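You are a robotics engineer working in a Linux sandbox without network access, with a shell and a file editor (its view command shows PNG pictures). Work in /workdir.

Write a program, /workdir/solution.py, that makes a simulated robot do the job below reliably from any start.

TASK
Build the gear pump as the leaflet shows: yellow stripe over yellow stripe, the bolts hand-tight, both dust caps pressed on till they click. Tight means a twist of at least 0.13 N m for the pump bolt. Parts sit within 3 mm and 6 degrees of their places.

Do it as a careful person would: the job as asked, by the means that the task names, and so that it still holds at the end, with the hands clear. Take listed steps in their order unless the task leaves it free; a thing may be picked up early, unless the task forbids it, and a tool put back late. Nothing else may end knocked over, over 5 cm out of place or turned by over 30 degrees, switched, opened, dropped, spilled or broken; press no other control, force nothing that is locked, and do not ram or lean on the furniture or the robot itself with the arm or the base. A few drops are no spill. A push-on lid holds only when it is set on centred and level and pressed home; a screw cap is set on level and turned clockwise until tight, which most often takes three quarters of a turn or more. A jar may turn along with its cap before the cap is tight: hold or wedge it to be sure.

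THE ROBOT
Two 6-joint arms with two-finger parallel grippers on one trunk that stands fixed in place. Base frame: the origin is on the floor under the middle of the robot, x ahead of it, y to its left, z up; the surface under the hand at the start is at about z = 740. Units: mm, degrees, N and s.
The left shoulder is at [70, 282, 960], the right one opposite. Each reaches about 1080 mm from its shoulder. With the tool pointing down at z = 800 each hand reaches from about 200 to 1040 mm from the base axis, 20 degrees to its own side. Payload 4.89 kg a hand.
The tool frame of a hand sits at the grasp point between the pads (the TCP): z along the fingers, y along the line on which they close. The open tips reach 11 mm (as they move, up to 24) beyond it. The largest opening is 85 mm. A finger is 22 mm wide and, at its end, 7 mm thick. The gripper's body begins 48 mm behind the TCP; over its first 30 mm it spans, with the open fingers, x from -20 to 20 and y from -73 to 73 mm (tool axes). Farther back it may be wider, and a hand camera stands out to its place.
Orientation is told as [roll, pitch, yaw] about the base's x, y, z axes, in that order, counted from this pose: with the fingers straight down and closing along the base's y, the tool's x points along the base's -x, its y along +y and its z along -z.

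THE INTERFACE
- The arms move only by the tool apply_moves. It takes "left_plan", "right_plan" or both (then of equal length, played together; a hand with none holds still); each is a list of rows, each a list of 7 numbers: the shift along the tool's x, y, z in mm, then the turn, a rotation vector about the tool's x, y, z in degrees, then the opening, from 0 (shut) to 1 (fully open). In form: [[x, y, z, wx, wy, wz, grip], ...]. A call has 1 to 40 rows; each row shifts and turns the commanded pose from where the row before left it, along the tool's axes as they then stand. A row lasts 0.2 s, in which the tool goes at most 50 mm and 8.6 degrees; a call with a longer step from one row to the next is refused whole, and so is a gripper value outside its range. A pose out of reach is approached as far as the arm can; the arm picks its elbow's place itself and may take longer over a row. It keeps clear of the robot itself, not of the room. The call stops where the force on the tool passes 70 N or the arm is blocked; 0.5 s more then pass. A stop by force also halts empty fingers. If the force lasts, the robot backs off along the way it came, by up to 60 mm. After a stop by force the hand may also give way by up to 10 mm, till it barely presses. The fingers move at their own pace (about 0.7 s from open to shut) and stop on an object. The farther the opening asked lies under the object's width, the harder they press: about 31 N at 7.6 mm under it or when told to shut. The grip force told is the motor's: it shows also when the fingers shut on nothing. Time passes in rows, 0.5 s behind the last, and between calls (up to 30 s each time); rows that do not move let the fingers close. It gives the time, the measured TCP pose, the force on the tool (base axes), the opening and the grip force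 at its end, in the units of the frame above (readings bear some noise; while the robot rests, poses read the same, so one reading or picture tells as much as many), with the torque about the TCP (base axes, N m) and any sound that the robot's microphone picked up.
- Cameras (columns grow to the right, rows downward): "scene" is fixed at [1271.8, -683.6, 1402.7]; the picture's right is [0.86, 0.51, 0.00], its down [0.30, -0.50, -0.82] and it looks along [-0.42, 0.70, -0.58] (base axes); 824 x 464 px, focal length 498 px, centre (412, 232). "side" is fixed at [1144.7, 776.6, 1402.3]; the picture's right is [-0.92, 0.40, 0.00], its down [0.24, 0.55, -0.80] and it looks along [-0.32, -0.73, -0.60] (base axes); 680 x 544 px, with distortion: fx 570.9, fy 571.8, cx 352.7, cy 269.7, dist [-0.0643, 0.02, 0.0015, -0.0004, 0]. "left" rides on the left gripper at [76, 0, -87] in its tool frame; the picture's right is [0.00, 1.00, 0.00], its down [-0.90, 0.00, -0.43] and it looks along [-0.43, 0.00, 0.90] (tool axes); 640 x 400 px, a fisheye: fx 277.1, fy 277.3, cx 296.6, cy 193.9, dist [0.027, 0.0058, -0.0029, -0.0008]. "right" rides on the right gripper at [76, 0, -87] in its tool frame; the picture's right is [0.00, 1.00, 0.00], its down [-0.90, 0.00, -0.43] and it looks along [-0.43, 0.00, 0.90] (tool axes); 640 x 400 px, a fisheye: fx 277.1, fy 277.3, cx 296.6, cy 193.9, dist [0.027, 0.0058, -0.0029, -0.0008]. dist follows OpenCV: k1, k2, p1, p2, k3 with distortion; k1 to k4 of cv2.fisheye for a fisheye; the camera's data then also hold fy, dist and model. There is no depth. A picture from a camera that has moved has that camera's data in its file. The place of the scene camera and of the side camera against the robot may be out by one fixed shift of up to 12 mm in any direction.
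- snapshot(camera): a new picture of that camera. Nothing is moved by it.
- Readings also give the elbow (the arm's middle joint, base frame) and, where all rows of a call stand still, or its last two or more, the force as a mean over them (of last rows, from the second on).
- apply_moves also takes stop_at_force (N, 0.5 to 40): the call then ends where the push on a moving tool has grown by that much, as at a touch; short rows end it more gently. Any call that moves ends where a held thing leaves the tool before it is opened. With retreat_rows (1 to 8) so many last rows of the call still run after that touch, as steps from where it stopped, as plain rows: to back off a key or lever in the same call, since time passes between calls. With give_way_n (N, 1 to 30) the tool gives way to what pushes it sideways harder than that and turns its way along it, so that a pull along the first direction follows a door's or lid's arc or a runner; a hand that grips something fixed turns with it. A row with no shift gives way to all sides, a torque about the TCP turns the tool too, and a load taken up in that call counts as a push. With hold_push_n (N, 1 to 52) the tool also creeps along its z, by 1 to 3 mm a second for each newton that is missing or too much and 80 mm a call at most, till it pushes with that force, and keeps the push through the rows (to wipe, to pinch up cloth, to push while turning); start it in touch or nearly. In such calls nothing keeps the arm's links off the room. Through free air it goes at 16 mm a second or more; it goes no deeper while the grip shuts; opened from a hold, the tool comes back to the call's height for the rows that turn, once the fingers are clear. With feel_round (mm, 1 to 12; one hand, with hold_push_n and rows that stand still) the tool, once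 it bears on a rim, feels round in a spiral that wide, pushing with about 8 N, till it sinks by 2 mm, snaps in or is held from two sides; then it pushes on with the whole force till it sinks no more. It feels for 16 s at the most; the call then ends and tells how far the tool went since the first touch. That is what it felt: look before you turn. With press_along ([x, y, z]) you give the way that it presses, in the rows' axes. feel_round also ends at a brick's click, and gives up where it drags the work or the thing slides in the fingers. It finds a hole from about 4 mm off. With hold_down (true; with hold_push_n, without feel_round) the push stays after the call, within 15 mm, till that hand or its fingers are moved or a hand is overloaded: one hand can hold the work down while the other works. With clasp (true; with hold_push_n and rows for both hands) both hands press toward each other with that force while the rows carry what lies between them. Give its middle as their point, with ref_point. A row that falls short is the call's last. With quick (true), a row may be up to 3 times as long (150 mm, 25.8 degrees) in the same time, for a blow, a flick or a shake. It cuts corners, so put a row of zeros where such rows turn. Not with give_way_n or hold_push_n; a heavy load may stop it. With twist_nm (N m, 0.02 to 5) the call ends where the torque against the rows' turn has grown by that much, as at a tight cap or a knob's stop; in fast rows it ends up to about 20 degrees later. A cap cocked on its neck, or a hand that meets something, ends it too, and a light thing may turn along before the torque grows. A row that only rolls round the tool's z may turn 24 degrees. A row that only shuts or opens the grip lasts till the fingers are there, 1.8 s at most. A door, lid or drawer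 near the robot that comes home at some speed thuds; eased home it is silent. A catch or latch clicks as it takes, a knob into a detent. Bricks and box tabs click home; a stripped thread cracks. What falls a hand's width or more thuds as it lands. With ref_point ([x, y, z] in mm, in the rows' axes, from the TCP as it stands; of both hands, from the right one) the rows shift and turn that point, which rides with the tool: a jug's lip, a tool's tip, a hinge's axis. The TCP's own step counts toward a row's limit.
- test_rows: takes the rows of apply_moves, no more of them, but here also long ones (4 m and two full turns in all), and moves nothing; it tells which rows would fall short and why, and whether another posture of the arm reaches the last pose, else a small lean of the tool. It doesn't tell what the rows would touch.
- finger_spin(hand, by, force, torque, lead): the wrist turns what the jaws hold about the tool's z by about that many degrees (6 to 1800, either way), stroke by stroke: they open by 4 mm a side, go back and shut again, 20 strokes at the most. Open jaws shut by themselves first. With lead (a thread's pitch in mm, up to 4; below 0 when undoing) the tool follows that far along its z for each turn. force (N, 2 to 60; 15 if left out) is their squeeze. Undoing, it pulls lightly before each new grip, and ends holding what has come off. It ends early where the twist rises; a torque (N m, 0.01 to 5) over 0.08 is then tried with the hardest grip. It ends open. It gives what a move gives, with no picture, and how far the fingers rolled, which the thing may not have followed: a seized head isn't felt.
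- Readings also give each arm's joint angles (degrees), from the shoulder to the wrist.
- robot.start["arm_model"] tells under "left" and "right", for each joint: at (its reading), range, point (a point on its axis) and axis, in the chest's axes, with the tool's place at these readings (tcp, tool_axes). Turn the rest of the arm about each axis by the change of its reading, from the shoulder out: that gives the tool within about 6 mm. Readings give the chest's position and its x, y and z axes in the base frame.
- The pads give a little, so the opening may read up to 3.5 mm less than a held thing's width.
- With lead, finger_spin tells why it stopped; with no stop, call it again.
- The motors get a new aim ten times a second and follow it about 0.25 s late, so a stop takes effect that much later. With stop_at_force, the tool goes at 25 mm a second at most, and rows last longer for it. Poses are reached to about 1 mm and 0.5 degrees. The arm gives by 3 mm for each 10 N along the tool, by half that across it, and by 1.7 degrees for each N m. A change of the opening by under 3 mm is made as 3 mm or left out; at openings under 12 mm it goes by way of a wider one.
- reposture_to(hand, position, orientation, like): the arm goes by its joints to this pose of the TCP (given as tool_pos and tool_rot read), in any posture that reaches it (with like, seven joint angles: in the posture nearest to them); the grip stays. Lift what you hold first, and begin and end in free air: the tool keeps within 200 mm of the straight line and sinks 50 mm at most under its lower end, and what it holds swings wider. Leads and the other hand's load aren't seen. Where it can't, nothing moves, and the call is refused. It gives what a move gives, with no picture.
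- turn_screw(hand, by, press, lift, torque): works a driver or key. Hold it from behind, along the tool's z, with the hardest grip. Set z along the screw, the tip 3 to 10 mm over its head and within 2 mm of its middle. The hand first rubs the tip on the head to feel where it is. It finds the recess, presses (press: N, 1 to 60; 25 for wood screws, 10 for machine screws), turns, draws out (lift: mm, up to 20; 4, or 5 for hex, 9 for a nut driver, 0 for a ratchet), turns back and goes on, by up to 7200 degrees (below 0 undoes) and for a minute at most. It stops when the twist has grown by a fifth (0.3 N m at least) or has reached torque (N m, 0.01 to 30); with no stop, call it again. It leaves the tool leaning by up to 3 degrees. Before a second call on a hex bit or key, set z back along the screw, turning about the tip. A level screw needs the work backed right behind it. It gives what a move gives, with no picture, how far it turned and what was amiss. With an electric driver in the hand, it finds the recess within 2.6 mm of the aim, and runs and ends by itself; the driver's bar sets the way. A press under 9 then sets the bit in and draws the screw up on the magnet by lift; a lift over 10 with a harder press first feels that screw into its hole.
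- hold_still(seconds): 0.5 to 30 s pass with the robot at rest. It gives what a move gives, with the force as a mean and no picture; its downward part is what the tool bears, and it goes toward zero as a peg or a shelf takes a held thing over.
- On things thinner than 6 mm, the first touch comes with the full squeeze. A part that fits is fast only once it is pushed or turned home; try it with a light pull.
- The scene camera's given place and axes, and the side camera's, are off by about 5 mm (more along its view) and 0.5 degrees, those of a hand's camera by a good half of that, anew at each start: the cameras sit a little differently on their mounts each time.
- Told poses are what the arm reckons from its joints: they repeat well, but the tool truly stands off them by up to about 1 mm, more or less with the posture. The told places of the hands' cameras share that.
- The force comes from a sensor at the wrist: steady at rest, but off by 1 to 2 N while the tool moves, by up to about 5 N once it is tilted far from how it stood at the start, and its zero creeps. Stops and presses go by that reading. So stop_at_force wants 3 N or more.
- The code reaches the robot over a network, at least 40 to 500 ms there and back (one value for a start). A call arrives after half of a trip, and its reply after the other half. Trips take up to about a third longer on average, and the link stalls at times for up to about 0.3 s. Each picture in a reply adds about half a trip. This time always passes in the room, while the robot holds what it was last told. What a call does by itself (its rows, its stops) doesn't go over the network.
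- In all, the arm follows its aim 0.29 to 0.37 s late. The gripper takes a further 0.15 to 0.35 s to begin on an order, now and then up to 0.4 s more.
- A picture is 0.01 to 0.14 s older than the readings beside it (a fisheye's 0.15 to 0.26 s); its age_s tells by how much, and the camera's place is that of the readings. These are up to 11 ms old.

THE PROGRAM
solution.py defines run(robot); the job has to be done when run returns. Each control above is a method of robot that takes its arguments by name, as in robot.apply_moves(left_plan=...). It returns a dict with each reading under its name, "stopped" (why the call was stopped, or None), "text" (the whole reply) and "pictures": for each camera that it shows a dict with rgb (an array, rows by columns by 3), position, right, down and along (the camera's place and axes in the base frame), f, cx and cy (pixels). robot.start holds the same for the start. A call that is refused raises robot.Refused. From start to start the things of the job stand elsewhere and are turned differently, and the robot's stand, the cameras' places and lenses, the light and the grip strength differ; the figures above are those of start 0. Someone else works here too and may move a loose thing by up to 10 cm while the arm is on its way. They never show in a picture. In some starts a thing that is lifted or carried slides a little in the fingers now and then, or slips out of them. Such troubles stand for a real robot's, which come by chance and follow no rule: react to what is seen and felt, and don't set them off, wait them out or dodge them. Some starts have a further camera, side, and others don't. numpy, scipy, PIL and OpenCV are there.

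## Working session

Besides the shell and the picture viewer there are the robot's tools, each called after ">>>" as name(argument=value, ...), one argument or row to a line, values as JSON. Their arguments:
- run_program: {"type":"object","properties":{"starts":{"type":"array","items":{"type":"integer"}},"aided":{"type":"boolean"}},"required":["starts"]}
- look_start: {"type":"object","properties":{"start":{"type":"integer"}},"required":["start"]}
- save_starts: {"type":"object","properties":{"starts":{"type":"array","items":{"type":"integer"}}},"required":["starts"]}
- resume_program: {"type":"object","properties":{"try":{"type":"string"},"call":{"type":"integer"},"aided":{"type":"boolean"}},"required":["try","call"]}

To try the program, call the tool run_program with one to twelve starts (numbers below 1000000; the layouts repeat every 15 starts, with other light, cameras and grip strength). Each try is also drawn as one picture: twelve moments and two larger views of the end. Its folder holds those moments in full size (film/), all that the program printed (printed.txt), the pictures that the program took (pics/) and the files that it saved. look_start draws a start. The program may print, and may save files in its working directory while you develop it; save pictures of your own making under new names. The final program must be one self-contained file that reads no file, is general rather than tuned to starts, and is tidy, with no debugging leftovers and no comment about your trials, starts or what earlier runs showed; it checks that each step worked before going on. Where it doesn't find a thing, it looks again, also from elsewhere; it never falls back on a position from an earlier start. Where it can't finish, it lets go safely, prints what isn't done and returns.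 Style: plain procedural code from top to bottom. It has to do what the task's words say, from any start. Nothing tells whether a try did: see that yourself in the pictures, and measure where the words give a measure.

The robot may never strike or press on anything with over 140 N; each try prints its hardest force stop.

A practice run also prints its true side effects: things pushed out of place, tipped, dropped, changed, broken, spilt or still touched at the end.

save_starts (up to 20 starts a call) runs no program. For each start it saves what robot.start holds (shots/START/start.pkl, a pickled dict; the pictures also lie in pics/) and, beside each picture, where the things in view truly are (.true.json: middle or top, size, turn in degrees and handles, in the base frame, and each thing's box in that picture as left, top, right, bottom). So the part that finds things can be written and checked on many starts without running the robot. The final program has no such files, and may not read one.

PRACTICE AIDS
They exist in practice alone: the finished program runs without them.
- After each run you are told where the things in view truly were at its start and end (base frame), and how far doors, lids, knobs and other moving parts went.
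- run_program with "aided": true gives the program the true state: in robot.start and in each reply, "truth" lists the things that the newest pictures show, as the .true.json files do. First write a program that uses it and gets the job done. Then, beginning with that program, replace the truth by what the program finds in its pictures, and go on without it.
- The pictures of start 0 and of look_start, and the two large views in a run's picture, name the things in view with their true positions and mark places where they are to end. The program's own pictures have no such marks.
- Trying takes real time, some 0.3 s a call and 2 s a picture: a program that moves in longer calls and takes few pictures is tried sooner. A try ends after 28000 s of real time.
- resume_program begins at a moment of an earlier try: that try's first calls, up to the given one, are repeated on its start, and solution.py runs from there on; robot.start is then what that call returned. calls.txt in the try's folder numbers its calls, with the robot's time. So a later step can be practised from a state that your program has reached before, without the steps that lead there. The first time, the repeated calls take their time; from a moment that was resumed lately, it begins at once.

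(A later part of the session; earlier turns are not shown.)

>>> run_program(
  starts=[45,47,48,49,50,52,53,54,55,57,58,59],
  aided=true,
)

```text
start 45: the program ran to its end; ended at 1630 s after 793 calls; force stops 0; side effects: gp bush0 on the floor; picture: runs/031_start45/film.png
truly, at the start (base frame, mm): bronze bushing middle [739.0, -76.0, 750.0], turned -115.0 degrees; bronze bushing middle [863.0, -404.0, 750.0], turned 4.0 degrees; bronze bushing middle [977.0, -185.0, 750.0], turned 53.0 degrees; bronze bushing middle [686.0, -258.0, 750.0], turned 57.0 degrees; dowel pin middle [750.0, -181.0, 799.0], turned 90.0 degrees; dowel pin middle [750.0, -141.0, 799.0], turned 90.0 degrees; drive gear middle [740.0, 52.0, 790.0], turned 132.0 degrees; idler gear middle [750.0, -231.0, 813.0], turned 90.0 degrees; wear plate middle [841.0, -288.0, 753.0], turned 89.0 degrees; gear housing middle [950.0, 172.0, 751.0], turned 123.0 degrees; pump cover middle [940.0, 342.0, 761.0], turned 95.0 degrees; blue dust cap middle [628.0, 307.0, 749.0], turned -109.0 degrees; red dust cap middle [758.0, -11.0, 749.0], turned -148.0 degrees; pump bolt middle [680.0, 207.0, 747.0], turned -177.0 degrees; pump bolt middle [852.0, 314.0, 747.0], turned -1.0 degrees; pump bolt middle [971.0, 54.0, 747.0], turned -9.0 degrees
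truly, at the end (base frame, mm): bronze bushing middle [606.0, -945.0, 10.0], turned -123.0 degrees; bronze bushing middle [860.0, -15.0, 800.0], turned 37.0 degrees; bronze bushing middle [860.0, 16.0, 800.0], turned 78.0 degrees; bronze bushing middle [733.0, -108.0, 750.0], turned 102.0 degrees; dowel pin middle [860.0, 46.0, 815.0], turned 121.0 degrees; dowel pin middle [860.0, -46.0, 815.0], turned -91.0 degrees; drive gear middle [860.0, -15.0, 804.0], turned 129.0 degrees; idler gear middle [860.0, 16.0, 823.0], turned 67.0 degrees; wear plate middle [860.0, 0.0, 806.0], turned 90.0 degrees; gear housing middle [950.0, 172.0, 751.0], turned 123.0 degrees; pump cover middle [940.0, 342.0, 761.0], turned 95.0 degrees; blue dust cap middle [628.0, 307.0, 749.0], turned -109.0 degrees; red dust cap middle [758.0, -11.0, 749.0], turned -148.0 degrees; pump bolt middle [680.0, 207.0, 747.0], turned -177.0 degrees; pump bolt middle [852.0, 314.0, 747.0], turned -1.0 degrees; pump bolt middle [971.0, 54.0, 747.0], turned -9.0 degrees
Trouble: the arm was stopped on its way
Trouble: the arm was stopped on its way
Trouble: the arm was stopped on its way
Trouble: the arm was stopped on its way
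Trouble: the arm was blocked
Trouble: no free way for the arm
Trouble: no drive gear is to be seen
Trouble: no free way for the arm
Stopped: too many attempts at the drive gear
Not done: drive gear, housing, bushing, bushing, cover, bolt, bolt, bolt, bolt, red cap, blue cap

start 47: the program ran to its end; ended at 1432 s after 668 calls; force stops 0; side effects: none; picture: runs/031_start47/film.png
truly, at the start (base frame, mm): bronze bushing middle [662.0, -75.0, 750.0], turned 160.0 degrees; bronze bushing middle [952.0, -58.0, 750.0], turned -50.0 degrees; bronze bushing middle [653.0, 231.0, 750.0], turned -148.0 degrees; bronze bushing middle [849.0, 49.0, 750.0], turned -133.0 degrees; dowel pin middle [950.0, 81.0, 799.0], turned -90.0 degrees; dowel pin middle [950.0, 41.0, 799.0], turned -90.0 degrees; drive gear middle [710.0, 338.0, 790.0], turned 172.0 degrees; idler gear middle [950.0, 131.0, 813.0], turned -90.0 degrees; wear plate middle [863.0, 196.0, 753.0], turned -89.0 degrees; gear housing middle [684.0, -245.0, 751.0], turned 122.0 degrees; pump cover middle [1009.0, -454.0, 761.0], turned 117.0 degrees; blue dust cap middle [859.0, -333.0, 749.0], turned -137.0 degrees; red dust cap middle [796.0, -326.0, 749.0], turned 92.0 degrees; pump bolt middle [871.0, -1.0, 747.0], turned 91.0 degrees; pump bolt middle [821.0, -260.0, 747.0], turned -94.0 degrees; pump bolt middle [791.0, -418.0, 747.0], turned 174.0 degrees
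truly, at the end (base frame, mm): bronze bushing middle [840.0, -85.0, 800.0], turned 156.0 degrees; bronze bushing middle [952.0, -58.0, 750.0], turned -50.0 degrees; bronze bushing middle [831.0, 9.0, 750.0], turned 180.0 degrees; bronze bushing middle [840.0, -116.0, 800.0], turned -107.0 degrees; dowel pin middle [840.0, -146.0, 815.0], turned -83.0 degrees; dowel pin middle [840.0, -54.0, 815.0], turned 105.0 degrees; drive gear middle [710.0, 338.0, 790.0], turned 172.0 degrees; idler gear middle [950.0, 131.0, 813.0], turned -90.0 degrees; wear plate middle [840.0, -100.0, 806.0], turned -90.0 degrees; gear housing middle [684.0, -245.0, 751.0], turned 122.0 degrees; pump cover middle [1009.0, -454.0, 761.0], turned 117.0 degrees; blue dust cap middle [859.0, -333.0, 749.0], turned -137.0 degrees; red dust cap middle [796.0, -326.0, 749.0], turned 92.0 degrees; pump bolt middle [669.0, 124.0, 748.0], turned -179.0 degrees; pump bolt middle [821.0, -260.0, 747.0], turned -94.0 degrees; pump bolt middle [791.0, -418.0, 747.0], turned 174.0 degrees
Trouble: the arm was stopped on its way
Trouble: the arm was stopped on its way
Trouble: the arm was stopped on its way
Trouble: no dowel is to be seen
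Trouble: no dowel is to be seen
Trouble: the arm was stopped on its way
Trouble: no wear plate is to be seen
Trouble: no wear plate is to be seen
Stopped: too many attempts at the wear plate
Not done: wear plate, idler gear, drive gear, housing, bushing, bushing, cover, bolt, bolt, bolt, bolt, red cap, blue cap

start 48: the program ran to its end; ended at 1908 s after 875 calls; force stops 0; side effects: none; picture: runs/031_start48/film.png
truly, at the start (base frame, mm): bronze bushing middle [852.0, -271.0, 750.0], turned 69.0 degrees; bronze bushing middle [1103.0, -199.0, 750.0], turned 123.0 degrees; bronze bushing middle [804.0, -28.0, 750.0], turned -103.0 degrees; bronze bushing middle [676.0, -105.0, 750.0], turned 165.0 degrees; dowel pin middle [750.0, -81.0, 799.0], turned 90.0 degrees; dowel pin middle [750.0, -41.0, 799.0], turned 90.0 degrees; drive gear middle [896.0, -51.0, 790.0], turned 72.0 degrees; idler gear middle [750.0, -131.0, 813.0], turned 90.0 degrees; wear plate middle [838.0, -186.0, 753.0], turned 96.0 degrees; gear housing middle [1035.0, 166.0, 751.0], turned 63.0 degrees; pump cover middle [970.0, 506.0, 761.0], turned -46.0 degrees; blue dust cap middle [836.0, 273.0, 749.0], turned 51.0 degrees; red dust cap middle [720.0, 290.0, 749.0], turned 103.0 degrees; pump bolt middle [750.0, 123.0, 747.0], turned -165.0 degrees; pump bolt middle [769.0, 208.0, 747.0], turned 71.0 degrees; pump bolt middle [724.0, 31.0, 747.0], turned -93.0 degrees
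truly, at the end (base frame, mm): bronze bushing middle [860.0, 115.0, 800.0], turned 89.0 degrees; bronze bushing middle [1103.0, -199.0, 750.0], turned 123.0 degrees; bronze bushing middle [793.0, -18.0, 750.0], turned -94.0 degrees; bronze bushing middle [860.0, 85.0, 800.0], turned 152.0 degrees; dowel pin middle [762.0, -85.0, 804.0], turned -14.0 degrees; dowel pin middle [752.0, -48.0, 804.0], turned -20.0 degrees; drive gear middle [912.0, -40.0, 758.0], turned 31.0 degrees; idler gear middle [860.0, 115.0, 823.0], turned -131.0 degrees; wear plate middle [860.0, 99.0, 806.0], turned 90.0 degrees; gear housing middle [1045.0, 165.0, 751.0], turned 66.0 degrees; pump cover middle [970.0, 506.0, 761.0], turned -46.0 degrees; blue dust cap middle [836.0, 273.0, 749.0], turned 51.0 degrees; red dust cap middle [720.0, 290.0, 749.0], turned 103.0 degrees; pump bolt middle [750.0, 123.0, 747.0], turned -165.0 degrees; pump bolt middle [769.0, 208.0, 747.0], turned 71.0 degrees; pump bolt middle [724.0, 31.0, 747.0], turned -93.0 degrees
Trouble: the arm was stopped on its way
Trouble: the arm was stopped on its way
Trouble: the arm was stopped on its way
Trouble: the dowel does not go in
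Trouble: the fingers missed the dowel
Trouble: something is in the fingers' way
Trouble: the fingers missed the dowel
Trouble: something is in the fingers' way
Trouble: the fingers missed the dowel
Trouble: something is in the fingers' way
Trouble: the arm was stopped on its way
Trouble: the arm was stopped on its way
Trouble: the arm was stopped on its way
Trouble: the arm was stopped on its way
Stopped: too many attempts at the drive gear
Not done: drive gear, housing, bushing, bushing, cover, bolt, bolt, bolt, bolt, red cap, blue cap

start 49: the program ran to its end; ended at 1897 s after 915 calls; force stops 0; side effects: none; picture: runs/031_start49/film.png
truly, at the start (base frame, mm): bronze bushing middle [907.0, 105.0, 750.0], turned -91.0 degrees; bronze bushing middle [1033.0, 229.0, 750.0], turned 85.0 degrees; bronze bushing middle [940.0, 360.0, 750.0], turned 32.0 degrees; bronze bushing middle [780.0, 269.0, 750.0], turned -116.0 degrees; dowel pin middle [950.0, 181.0, 799.0], turned -90.0 degrees; dowel pin middle [950.0, 141.0, 799.0], turned -90.0 degrees; drive gear middle [818.0, 156.0, 790.0], turned 70.0 degrees; idler gear middle [950.0, 231.0, 813.0], turned -90.0 degrees; wear plate middle [865.0, 295.0, 753.0], turned -85.0 degrees; gear housing middle [739.0, -197.0, 751.0], turned -31.0 degrees; pump cover middle [1062.0, -323.0, 761.0], turned -90.0 degrees; blue dust cap middle [775.0, -290.0, 749.0], turned -84.0 degrees; red dust cap middle [751.0, -46.0, 749.0], turned 179.0 degrees; pump bolt middle [838.0, -154.0, 747.0], turned 24.0 degrees; pump bolt middle [988.0, 32.0, 747.0], turned 12.0 degrees; pump bolt middle [792.0, -388.0, 747.0], turned -98.0 degrees
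truly, at the end (base frame, mm): bronze bushing middle [907.0, 105.0, 750.0], turned -91.0 degrees; bronze bushing middle [1033.0, 229.0, 750.0], turned 85.0 degrees; bronze bushing middle [840.0, -16.0, 800.0], turned 130.0 degrees; bronze bushing middle [840.0, 15.0, 800.0], turned 147.0 degrees; dowel pin middle [840.0, 46.0, 815.0], turned -103.0 degrees; dowel pin middle [1067.0, 2.0, 744.0], turned 20.0 degrees; drive gear middle [760.0, 134.0, 756.0], turned 109.0 degrees; idler gear middle [840.0, -16.0, 823.0], turned 39.0 degrees; wear plate middle [840.0, -1.0, 806.0], turned -90.0 degrees; gear housing middle [739.0, -197.0, 751.0], turned -31.0 degrees; pump cover middle [1062.0, -323.0, 761.0], turned -90.0 degrees; blue dust cap middle [775.0, -290.0, 749.0], turned -84.0 degrees; red dust cap middle [751.0, -46.0, 749.0], turned 179.0 degrees; pump bolt middle [838.0, -154.0, 747.0], turned 24.0 degrees; pump bolt middle [988.0, 32.0, 747.0], turned 12.0 degrees; pump bolt middle [792.0, -388.0, 747.0], turned -98.0 degrees
Trouble: the arm was stopped on its way
Trouble: the arm was stopped on its way
Trouble: the arm was stopped on its way
Trouble: the arm was stopped on its way
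Trouble: the dowel has left the fingers
Trouble: no place to look from
Trouble: no place to look from
Trouble: the arm was stopped on its way
Trouble: the arm was stopped on its way
Trouble: the arm was stopped on its way
Trouble: the drive gear does not go in
Trouble: the drive gear does not go in
Stopped: too many attempts at the drive gear
Not done: drive gear, housing, bushing, bushing, cover, bolt, bolt, bolt, bolt, red cap, blue cap

start 50: the program ran to its end; ended at 2422 s after 1318 calls; force stops 0; side effects: none; picture: runs/031_start50/film.png
truly, at the start (base frame, mm): bronze bushing middle [707.0, 182.0, 750.0], turned -150.0 degrees; bronze bushing middle [719.0, 229.0, 750.0], turned 76.0 degrees; bronze bushing middle [1045.0, 178.0, 750.0], turned 108.0 degrees; bronze bushing middle [888.0, 295.0, 750.0], turned 32.0 degrees; dowel pin middle [950.0, 281.0, 799.0], turned -90.0 degrees; dowel pin middle [950.0, 241.0, 799.0], turned -90.0 degrees; drive gear middle [762.0, 292.0, 790.0], turned -165.0 degrees; idler gear middle [950.0, 331.0, 813.0], turned -90.0 degrees; wear plate middle [862.0, 390.0, 753.0], turned -90.0 degrees; gear housing middle [827.0, -92.0, 751.0], turned 36.0 degrees; pump cover middle [1119.0, -302.0, 761.0], turned -157.0 degrees; blue dust cap middle [664.0, -93.0, 749.0], turned -21.0 degrees; red dust cap middle [848.0, -196.0, 749.0], turned -21.0 degrees; pump bolt middle [841.0, 196.0, 752.0], turned 142.0 degrees; pump bolt middle [924.0, 164.0, 747.0], turned 49.0 degrees; pump bolt middle [706.0, -5.0, 748.0], turned 59.0 degrees
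truly, at the end (base frame, mm): bronze bushing middle [840.0, 85.0, 842.0], turned 59.0 degrees; bronze bushing middle [749.0, 54.0, 750.0], turned -144.0 degrees; bronze bushing middle [840.0, 116.0, 842.0], turned 132.0 degrees; bronze bushing middle [840.0, 85.0, 800.0], turned -94.0 degrees; dowel pin middle [856.0, 162.0, 752.0], turned 100.0 degrees; dowel pin middle [840.0, 54.0, 815.0], turned 10.0 degrees; drive gear middle [840.0, 116.0, 804.0], turned -144.0 degrees; idler gear middle [840.0, 85.0, 823.0], turned 124.0 degrees; wear plate middle [840.0, 101.0, 806.0], turned 90.0 degrees; gear housing middle [840.0, 100.0, 821.0], turned -90.0 degrees; pump cover middle [980.0, -89.0, 761.0], turned -89.0 degrees; blue dust cap middle [664.0, -93.0, 749.0], turned -21.0 degrees; red dust cap middle [848.0, -196.0, 749.0], turned -21.0 degrees; pump bolt middle [620.0, 375.0, 747.0], turned -38.0 degrees; pump bolt middle [926.0, 181.0, 748.0], turned 32.0 degrees; pump bolt middle [708.0, -6.0, 747.0], turned -9.0 degrees
Trouble: the arm was stopped on its way
Trouble: the arm was stopped on its way
Trouble: the arm was stopped on its way
Trouble: the arm was stopped on its way
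Trouble: no grip on the dowel
Trouble: the dowel has left the fingers
Trouble: something is in the fingers' way
Trouble: something is in the fingers' way
Trouble: the fingers missed the bolt
Trouble: the arm was stopped on its way
Trouble: the fingers missed the dowel
Trouble: the arm was stopped on its way
Trouble: the arm was stopped on its way
Trouble: the arm was stopped on its way
Trouble: the arm was stopped on its way
Trouble: the arm was stopped on its way
Trouble: the arm was stopped on its way
Stopped: too many attempts at the cover
Not done: cover, bolt, bolt, bolt, bolt, red cap, blue cap

start 52: the program ran to its end; ended at 1050 s after 476 calls; force stops 0; side effects: none; picture: runs/031_start52/film.png
truly, at the start (base frame, mm): bronze bushing middle [659.0, -215.0, 750.0], turned -32.0 degrees; bronze bushing middle [752.0, -165.0, 750.0], turned -18.0 degrees; bronze bushing middle [691.0, -161.0, 750.0], turned 4.0 degrees; bronze bushing middle [863.0, -234.0, 750.0], turned 175.0 degrees; dowel pin middle [750.0, -281.0, 799.0], turned 90.0 degrees; dowel pin middle [750.0, -241.0, 799.0], turned 90.0 degrees; drive gear middle [917.0, -183.0, 790.0], turned 29.0 degrees; idler gear middle [750.0, -331.0, 813.0], turned 90.0 degrees; wear plate middle [839.0, -389.0, 753.0], turned 86.0 degrees; gear housing middle [981.0, 2.0, 751.0], turned 139.0 degrees; pump cover middle [903.0, 193.0, 761.0], turned -59.0 degrees; blue dust cap middle [925.0, 101.0, 749.0], turned -111.0 degrees; red dust cap middle [688.0, 150.0, 749.0], turned -18.0 degrees; pump bolt middle [938.0, -268.0, 747.0], turned -5.0 degrees; pump bolt middle [782.0, -60.0, 747.0], turned 124.0 degrees; pump bolt middle [689.0, -66.0, 747.0], turned 57.0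 degrees
truly, at the end (base frame, mm): bronze bushing middle [659.0, -215.0, 750.0], turned -32.0 degrees; bronze bushing middle [1135.0, -63.0, 750.0], turned 4.0 degrees; bronze bushing middle [860.0, -115.0, 800.0], turned 31.0 degrees; bronze bushing middle [860.0, -85.0, 800.0], turned 173.0 degrees; dowel pin middle [860.0, -54.0, 815.0], turned 50.0 degrees; dowel pin middle [860.0, -146.0, 815.0], turned 101.0 degrees; drive gear middle [986.0, -247.0, 756.0], turned -166.0 degrees; idler gear middle [750.0, -331.0, 813.0], turned 90.0 degrees; wear plate middle [920.0, -244.0, 755.0], turned 67.0 degrees; gear housing middle [981.0, 2.0, 751.0], turned 139.0 degrees; pump cover middle [903.0, 193.0, 761.0], turned -59.0 degrees; blue dust cap middle [925.0, 101.0, 749.0], turned -111.0 degrees; red dust cap middle [688.0, 150.0, 749.0], turned -18.0 degrees; pump bolt middle [941.0, -260.0, 748.0], turned 25.0 degrees; pump bolt middle [782.0, -60.0, 747.0], turned 124.0 degrees; pump bolt middle [689.0, -66.0, 747.0], turned 57.0 degrees
Trouble: the arm was stopped on its way
Trouble: the arm was stopped on its way
Trouble: the arm was stopped on its way
Trouble: the arm was stopped on its way
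Trouble: the arm was stopped on its way
Trouble: the fingers missed the wear plate
Trouble: the fingers missed the wear plate
Stopped: too many attempts at the wear plate
Not done: wear plate, idler gear, drive gear, housing, bushing, bushing, cover, bolt, bolt, bolt, bolt, red cap, blue cap

start 53: the program ran to its end; ended at 1716 s after 807 calls; force stops 1, the hardest at 86 N; side effects: none; picture: runs/031_start53/film.png
truly, at the start (base frame, mm): bronze bushing middle [791.0, -153.0, 750.0], turned 46.0 degrees; bronze bushing middle [689.0, -204.0, 750.0], turned -35.0 degrees; bronze bushing middle [1005.0, -158.0, 750.0], turned -70.0 degrees; bronze bushing middle [604.0, -339.0, 750.0], turned -23.0 degrees; dowel pin middle [750.0, -281.0, 799.0], turned 90.0 degrees; dowel pin middle [750.0, -241.0, 799.0], turned 90.0 degrees; drive gear middle [894.0, -250.0, 790.0], turned -96.0 degrees; idler gear middle [750.0, -331.0, 813.0], turned 90.0 degrees; wear plate middle [838.0, -390.0, 753.0], turned 90.0 degrees; gear housing middle [1008.0, -71.0, 751.0], turned 153.0 degrees; pump cover middle [806.0, 303.0, 761.0], turned 132.0 degrees; blue dust cap middle [879.0, 49.0, 749.0], turned 152.0 degrees; red dust cap middle [719.0, 215.0, 749.0], turned -154.0 degrees; pump bolt middle [768.0, -102.0, 747.0], turned -95.0 degrees; pump bolt middle [876.0, 104.0, 747.0], turned 60.0 degrees; pump bolt middle [705.0, 30.0, 747.0], turned 152.0 degrees
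truly, at the end (base frame, mm): bronze bushing middle [860.0, -84.0, 800.0], turned -51.0 degrees; bronze bushing middle [860.0, -115.0, 800.0], turned 8.0 degrees; bronze bushing middle [1005.0, -158.0, 750.0], turned -70.0 degrees; bronze bushing middle [697.0, -270.0, 750.0], turned -12.0 degrees; dowel pin middle [737.0, -228.0, 804.0], turned 1.0 degrees; dowel pin middle [858.0, -190.0, 765.0], turned -56.0 degrees; drive gear middle [894.0, -250.0, 790.0], turned -96.0 degrees; idler gear middle [750.0, -331.0, 813.0], turned 90.0 degrees; wear plate middle [838.0, -390.0, 753.0], turned 90.0 degrees; gear housing middle [1068.0, -88.0, 751.0], turned 153.0 degrees; pump cover middle [806.0, 303.0, 761.0], turned 132.0 degrees; blue dust cap middle [879.0, 49.0, 749.0], turned 152.0 degrees; red dust cap middle [719.0, 215.0, 749.0], turned -154.0 degrees; pump bolt middle [768.0, -102.0, 747.0], turned -95.0 degrees; pump bolt middle [876.0, 104.0, 747.0], turned 60.0 degrees; pump bolt middle [705.0, 30.0, 747.0], turned 152.0 degrees
Trouble: the fingertips missed the housing
Trouble: no grip on the housing
Trouble: no grip on the housing
Trouble: no grip on the housing
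Trouble: no grip on the housing
Trouble: no grip on the housing
Trouble: no grip on the housing
Trouble: no grip on the housing
Trouble: no grip on the housing
Trouble: no grip on the housing
Trouble: no grip on the housing
Trouble: the arm was stopped on its way
Trouble: the arm was stopped on its way
Trouble: the arm was stopped on its way
Trouble: the arm was stopped on its way
Trouble: no free way for the arm
Trouble: no grip on the dowel
Trouble: the arm was stopped on its way
Trouble: no free way for the arm
Trouble: no free way for the arm
Stopped: too many attempts at the wear plate
Not done: wear plate, idler gear, drive gear, housing, bushing, bushing, cover, bolt, bolt, bolt, bolt, red cap, blue cap

start 54: the program ran to its end; ended at 987 s after 531 calls; force stops 0; side effects: none; picture: runs/031_start54/film.png
truly, at the start (base frame, mm): bronze bushing middle [844.0, -91.0, 750.0], turned -172.0 degrees; bronze bushing middle [983.0, -18.0, 750.0], turned 48.0 degrees; bronze bushing middle [599.0, -189.0, 750.0], turned -130.0 degrees; bronze bushing middle [908.0, -103.0, 750.0], turned 59.0 degrees; dowel pin middle [750.0, -131.0, 799.0], turned 90.0 degrees; dowel pin middle [750.0, -91.0, 799.0], turned 90.0 degrees; drive gear middle [851.0, -337.0, 790.0], turned 85.0 degrees; idler gear middle [750.0, -181.0, 813.0], turned 90.0 degrees; wear plate middle [836.0, -232.0, 753.0], turned 94.0 degrees; gear housing middle [986.0, 205.0, 751.0], turned 129.0 degrees; pump cover middle [868.0, 247.0, 761.0], turned -80.0 degrees; blue dust cap middle [699.0, 167.0, 749.0], turned 44.0 degrees; red dust cap middle [707.0, 255.0, 749.0], turned 23.0 degrees; pump bolt middle [878.0, 350.0, 747.0], turned 96.0 degrees; pump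 bolt middle [681.0, 354.0, 747.0], turned 122.0 degrees; pump bolt middle [994.0, 418.0, 747.0], turned 51.0 degrees
truly, at the end (base frame, mm): bronze bushing middle [860.0, 35.0, 800.0], turned -108.0 degrees; bronze bushing middle [983.0, -18.0, 750.0], turned 48.0 degrees; bronze bushing middle [676.0, -46.0, 750.0], turned -102.0 degrees; bronze bushing middle [860.0, 65.0, 800.0], turned 74.0 degrees; dowel pin middle [860.0, 4.0, 815.0], turned 90.0 degrees; dowel pin middle [860.0, 96.0, 815.0], turned -157.0 degrees; drive gear middle [1092.0, 105.0, 756.0], turned -9.0 degrees; idler gear middle [860.0, 66.0, 823.0], turned 97.0 degrees; wear plate middle [860.0, 50.0, 806.0], turned 90.0 degrees; gear housing middle [986.0, 205.0, 751.0], turned 129.0 degrees; pump cover middle [868.0, 247.0, 761.0], turned -80.0 degrees; blue dust cap middle [699.0, 167.0, 749.0], turned 44.0 degrees; red dust cap middle [707.0, 255.0, 749.0], turned 23.0 degrees; pump bolt middle [878.0, 350.0, 747.0], turned 96.0 degrees; pump bolt middle [681.0, 354.0, 747.0], turned 122.0 degrees; pump bolt middle [994.0, 418.0, 747.0], turned 51.0 degrees
Trouble: the arm was stopped on its way
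Trouble: the arm was stopped on its way
Trouble: the arm was stopped on its way
Trouble: the arm was stopped on its way
Trouble: no place to look from
Trouble: no place to look from
Trouble: no place to look from
Stopped: too many attempts at the drive gear
Not done: drive gear, housing, bushing, bushing, cover, bolt, bolt, bolt, bolt, red cap, blue cap

start 55: the program ran to its end; ended at 1303 s after 725 calls; force stops 0; side effects: none; picture: runs/031_start55/film.png
truly, at the start (base frame, mm): bronze bushing middle [587.0, 274.0, 750.0], turned -6.0 degrees; bronze bushing middle [964.0, 185.0, 750.0], turned 91.0 degrees; bronze bushing middle [844.0, 269.0, 750.0], turned 71.0 degrees; bronze bushing middle [646.0, 171.0, 750.0], turned 153.0 degrees; dowel pin middle [950.0, 281.0, 799.0], turned -90.0 degrees; dowel pin middle [950.0, 241.0, 799.0], turned -90.0 degrees; drive gear middle [744.0, 237.0, 790.0], turned -23.0 degrees; idler gear middle [950.0, 331.0, 813.0], turned -90.0 degrees; wear plate middle [862.0, 390.0, 753.0], turned -90.0 degrees; gear housing middle [651.0, -37.0, 751.0], turned 53.0 degrees; pump cover middle [775.0, -218.0, 761.0], turned -36.0 degrees; blue dust cap middle [982.0, 82.0, 749.0], turned -76.0 degrees; red dust cap middle [802.0, -108.0, 749.0], turned 0.0 degrees; pump bolt middle [1015.0, -122.0, 747.0], turned 96.0 degrees; pump bolt middle [1017.0, -361.0, 747.0], turned -73.0 degrees; pump bolt middle [894.0, -244.0, 747.0], turned 40.0 degrees
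truly, at the end (base frame, mm): bronze bushing middle [840.0, 115.0, 800.0], turned -24.0 degrees; bronze bushing middle [839.0, 85.0, 842.0], turned 10.0 degrees; bronze bushing middle [839.0, 116.0, 842.0], turned 42.0 degrees; bronze bushing middle [840.0, 85.0, 800.0], turned -129.0 degrees; dowel pin middle [840.0, 146.0, 815.0], turned -105.0 degrees; dowel pin middle [840.0, 54.0, 815.0], turned 15.0 degrees; drive gear middle [840.0, 116.0, 804.0], turned -5.0 degrees; idler gear middle [840.0, 85.0, 823.0], turned -125.0 degrees; wear plate middle [840.0, 100.0, 806.0], turned -90.0 degrees; gear housing middle [839.0, 100.0, 821.0], turned 90.0 degrees; pump cover middle [839.0, 102.0, 854.0], turned -90.0 degrees; blue dust cap middle [982.0, 82.0, 749.0], turned -76.0 degrees; red dust cap middle [802.0, -108.0, 749.0], turned 0.0 degrees; pump bolt middle [1015.0, -122.0, 747.0], turned 96.0 degrees; pump bolt middle [1017.0, -361.0, 747.0], turned -73.0 degrees; pump bolt middle [894.0, -244.0, 747.0], turned 40.0 degrees
Trouble: the arm was stopped on its way
Trouble: the arm was stopped on its way
Trouble: the arm was stopped on its way
Trouble: the arm was stopped on its way
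Trouble: the arm was stopped on its way
Trouble: the arm was stopped on its way
Trouble: the arm was stopped on its way
Trouble: no cover is to be seen
Trouble: no cover is to be seen
Stopped: too many attempts at the cover
Not done: cover, bolt, bolt, bolt, bolt, red cap, blue cap

start 57: the program ran to its end; ended at 2069 s after 970 calls; force stops 0; side effects: none; picture: runs/031_start57/film.png
truly, at the start (base frame, mm): bronze bushing middle [728.0, -366.0, 750.0], turned -90.0 degrees; bronze bushing middle [983.0, -103.0, 750.0], turned -145.0 degrees; bronze bushing middle [991.0, 40.0, 750.0], turned -176.0 degrees; bronze bushing middle [857.0, -157.0, 750.0], turned 113.0 degrees; dowel pin middle [750.0, -181.0, 799.0], turned 90.0 degrees; dowel pin middle [750.0, -141.0, 799.0], turned 90.0 degrees; drive gear middle [748.0, -65.0, 790.0], turned 69.0 degrees; idler gear middle [750.0, -231.0, 813.0], turned 90.0 degrees; wear plate middle [839.0, -285.0, 753.0], turned 84.0 degrees; gear housing middle [908.0, 124.0, 751.0], turned -179.0 degrees; pump cover middle [1002.0, 324.0, 761.0], turned 88.0 degrees; blue dust cap middle [769.0, 48.0, 749.0], turned -141.0 degrees; red dust cap middle [886.0, 198.0, 749.0], turned 91.0 degrees; pump bolt middle [737.0, 317.0, 747.0], turned -147.0 degrees; pump bolt middle [721.0, 19.0, 747.0], turned 156.0 degrees; pump bolt middle [701.0, 182.0, 747.0], turned 154.0 degrees
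truly, at the end (base frame, mm): bronze bushing middle [620.0, -324.0, 750.0], turned 25.0 degrees; bronze bushing middle [860.0, 16.0, 800.0], turned -85.0 degrees; bronze bushing middle [991.0, 40.0, 750.0], turned -176.0 degrees; bronze bushing middle [860.0, -15.0, 800.0], turned 89.0 degrees; dowel pin middle [860.0, -46.0, 815.0], turned -85.0 degrees; dowel pin middle [860.0, 46.0, 815.0], turned 136.0 degrees; drive gear middle [820.0, -447.0, 756.0], turned -7.0 degrees; idler gear middle [860.0, 16.0, 823.0], turned 71.0 degrees; wear plate middle [860.0, 1.0, 806.0], turned 90.0 degrees; gear housing middle [908.0, 124.0, 751.0], turned -179.0 degrees; pump cover middle [1002.0, 324.0, 761.0], turned 88.0 degrees; blue dust cap middle [769.0, 48.0, 749.0], turned -141.0 degrees; red dust cap middle [886.0, 198.0, 749.0], turned 91.0 degrees; pump bolt middle [737.0, 317.0, 747.0], turned -147.0 degrees; pump bolt middle [721.0, 19.0, 747.0], turned 156.0 degrees; pump bolt middle [701.0, 182.0, 747.0], turned 154.0 degrees
Trouble: the arm was stopped on its way
Trouble: the arm was stopped on its way
Trouble: the arm was stopped on its way
Trouble: the arm was stopped on its way
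Trouble: no grip on the dowel
Trouble: the fingers missed the dowel
Trouble: the arm was stopped on its way
Trouble: the fingers missed the wear plate
Trouble: the arm was stopped on its way
Trouble: the fingers missed the drive gear
Trouble: the drive gear does not go in
Trouble: the drive gear does not go in
Stopped: too many attempts at the drive gear
Not done: drive gear, housing, bushing, bushing, cover, bolt, bolt, bolt, bolt, red cap, blue cap

start 58: the program ran to its end; ended at 920 s after 478 calls; force stops 1, the hardest at 70 N; side effects: none; picture: runs/031_start58/film.png
truly, at the start (base frame, mm): bronze bushing middle [774.0, 321.0, 750.0], turned -161.0 degrees; bronze bushing middle [810.0, 244.0, 750.0], turned -59.0 degrees; bronze bushing middle [753.0, 212.0, 750.0], turned 160.0 degrees; bronze bushing middle [706.0, 128.0, 750.0], turned -166.0 degrees; dowel pin middle [950.0, 281.0, 799.0], turned -90.0 degrees; dowel pin middle [950.0, 241.0, 799.0], turned -90.0 degrees; drive gear middle [626.0, 166.0, 790.0], turned 102.0 degrees; idler gear middle [950.0, 331.0, 813.0], turned -90.0 degrees; wear plate middle [864.0, 398.0, 753.0], turned -93.0 degrees; gear housing middle [663.0, 5.0, 751.0], turned 95.0 degrees; pump cover middle [1025.0, -333.0, 761.0], turned -94.0 degrees; blue dust cap middle [735.0, 1.0, 749.0], turned 97.0 degrees; red dust cap middle [759.0, -364.0, 749.0], turned -133.0 degrees; pump bolt middle [822.0, -127.0, 747.0], turned -55.0 degrees; pump bolt middle [829.0, -50.0, 747.0], turned -97.0 degrees; pump bolt middle [864.0, -381.0, 747.0], turned -77.0 degrees
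truly, at the end (base frame, mm): bronze bushing middle [840.0, 115.0, 800.0], turned 180.0 degrees; bronze bushing middle [840.0, 84.0, 800.0], turned -28.0 degrees; bronze bushing middle [641.0, 177.0, 750.0], turned 180.0 degrees; bronze bushing middle [745.0, 116.0, 750.0], turned 88.0 degrees; dowel pin middle [840.0, 146.0, 815.0], turned -104.0 degrees; dowel pin middle [840.0, 54.0, 815.0], turned -143.0 degrees; drive gear middle [626.0, 166.0, 790.0], turned 102.0 degrees; idler gear middle [950.0, 331.0, 813.0], turned -90.0 degrees; wear plate middle [797.0, 387.0, 744.0], turned -90.0 degrees; gear housing middle [663.0, 5.0, 751.0], turned 95.0 degrees; pump cover middle [1025.0, -333.0, 761.0], turned -94.0 degrees; blue dust cap middle [735.0, 1.0, 749.0], turned 97.0 degrees; red dust cap middle [759.0, -364.0, 749.0], turned -133.0 degrees; pump bolt middle [822.0, -127.0, 747.0], turned -55.0 degrees; pump bolt middle [829.0, -50.0, 747.0], turned -97.0 degrees; pump bolt middle [864.0, -381.0, 747.0], turned -77.0 degrees
Trouble: the arm was stopped on its way
Trouble: the arm was stopped on its way
Trouble: the arm was stopped on its way
Trouble: the fingers missed the dowel
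Trouble: the arm was stopped on its way
Trouble: the arm was stopped on its way
Trouble: the fingers missed the wear plate
Trouble: the fingers missed the wear plate
Stopped: too many attempts at the wear plate
Not done: wear plate, idler gear, drive gear, housing, bushing, bushing, cover, bolt, bolt, bolt, bolt, red cap, blue cap

start 59: the program ran to its end; ended at 1348 s after 620 calls; force stops 0; side effects: none; picture: runs/031_start59/film.png
truly, at the start (base frame, mm): bronze bushing middle [722.0, 186.0, 750.0], turned 81.0 degrees; bronze bushing middle [940.0, -194.0, 750.0], turned 92.0 degrees; bronze bushing middle [1045.0, -240.0, 750.0], turned 49.0 degrees; bronze bushing middle [871.0, -196.0, 750.0], turned 132.0 degrees; dowel pin middle [750.0, -181.0, 799.0], turned 90.0 degrees; dowel pin middle [750.0, -141.0, 799.0], turned 90.0 degrees; drive gear middle [746.0, -33.0, 790.0], turned 177.0 degrees; idler gear middle [750.0, -231.0, 813.0], turned 90.0 degrees; wear plate middle [838.0, -290.0, 753.0], turned 90.0 degrees; gear housing middle [941.0, 151.0, 751.0], turned -51.0 degrees; pump cover middle [995.0, 290.0, 761.0], turned -68.0 degrees; blue dust cap middle [823.0, 239.0, 749.0], turned 74.0 degrees; red dust cap middle [699.0, 129.0, 749.0], turned -31.0 degrees; pump bolt middle [691.0, 355.0, 747.0], turned -48.0 degrees; pump bolt middle [684.0, 54.0, 747.0], turned -135.0 degrees; pump bolt middle [1007.0, 28.0, 747.0], turned 82.0 degrees
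truly, at the end (base frame, mm): bronze bushing middle [722.0, 186.0, 750.0], turned 81.0 degrees; bronze bushing middle [860.0, -15.0, 800.0], turned 106.0 degrees; bronze bushing middle [860.0, 15.0, 800.0], turned 104.0 degrees; bronze bushing middle [888.0, -35.0, 812.0], turned 40.0 degrees; dowel pin middle [935.0, 52.0, 744.0], turned 132.0 degrees; dowel pin middle [860.0, -46.0, 815.0], turned -101.0 degrees; drive gear middle [746.0, -33.0, 790.0], turned 177.0 degrees; idler gear middle [750.0, -231.0, 813.0], turned 90.0 degrees; wear plate middle [905.0, -125.0, 749.0], turned 82.0 degrees; gear housing middle [941.0, 151.0, 751.0], turned -51.0 degrees; pump cover middle [995.0, 290.0, 761.0], turned -68.0 degrees; blue dust cap middle [823.0, 239.0, 749.0], turned 74.0 degrees; red dust cap middle [699.0, 129.0, 749.0], turned -31.0 degrees; pump bolt middle [691.0, 355.0, 747.0], turned -48.0 degrees; pump bolt middle [684.0, 54.0, 747.0], turned -135.0 degrees; pump bolt middle [619.0, 400.0, 747.0], turned -142.0 degrees
Trouble: the arm was stopped on its way
Trouble: the arm was stopped on its way
Trouble: the arm was stopped on its way
Trouble: the arm was stopped on its way
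Trouble: the wear plate does not go in
Trouble: the arm was stopped on its way
Stopped: too many attempts at the wear plate
Not done: wear plate, idler gear, drive gear, housing, bushing, bushing, cover, bolt, bolt, bolt, bolt, red cap, blue cap
```

```bash
cd /workdir && ls && wc -l src/*.py && cat dev.json
```

```text
build.py
data
dev.json
old
pics
runs
shots
solution.py
src
src_027
src_030
start0
tools
view
    24 src/00_head.py
    81 src/05_kit.py
   151 src/10_geometry.py
   177 src/15_arm.py
   156 src/20_motion.py
   168 src/30_camera.py
   117 src/35_finding.py
   276 src/40_survey.py
   364 src/50_grips.py
   346 src/60_handling.py
   149 src/70_run.py
  2009 total
{"inject": {"all": 0.8}}
```

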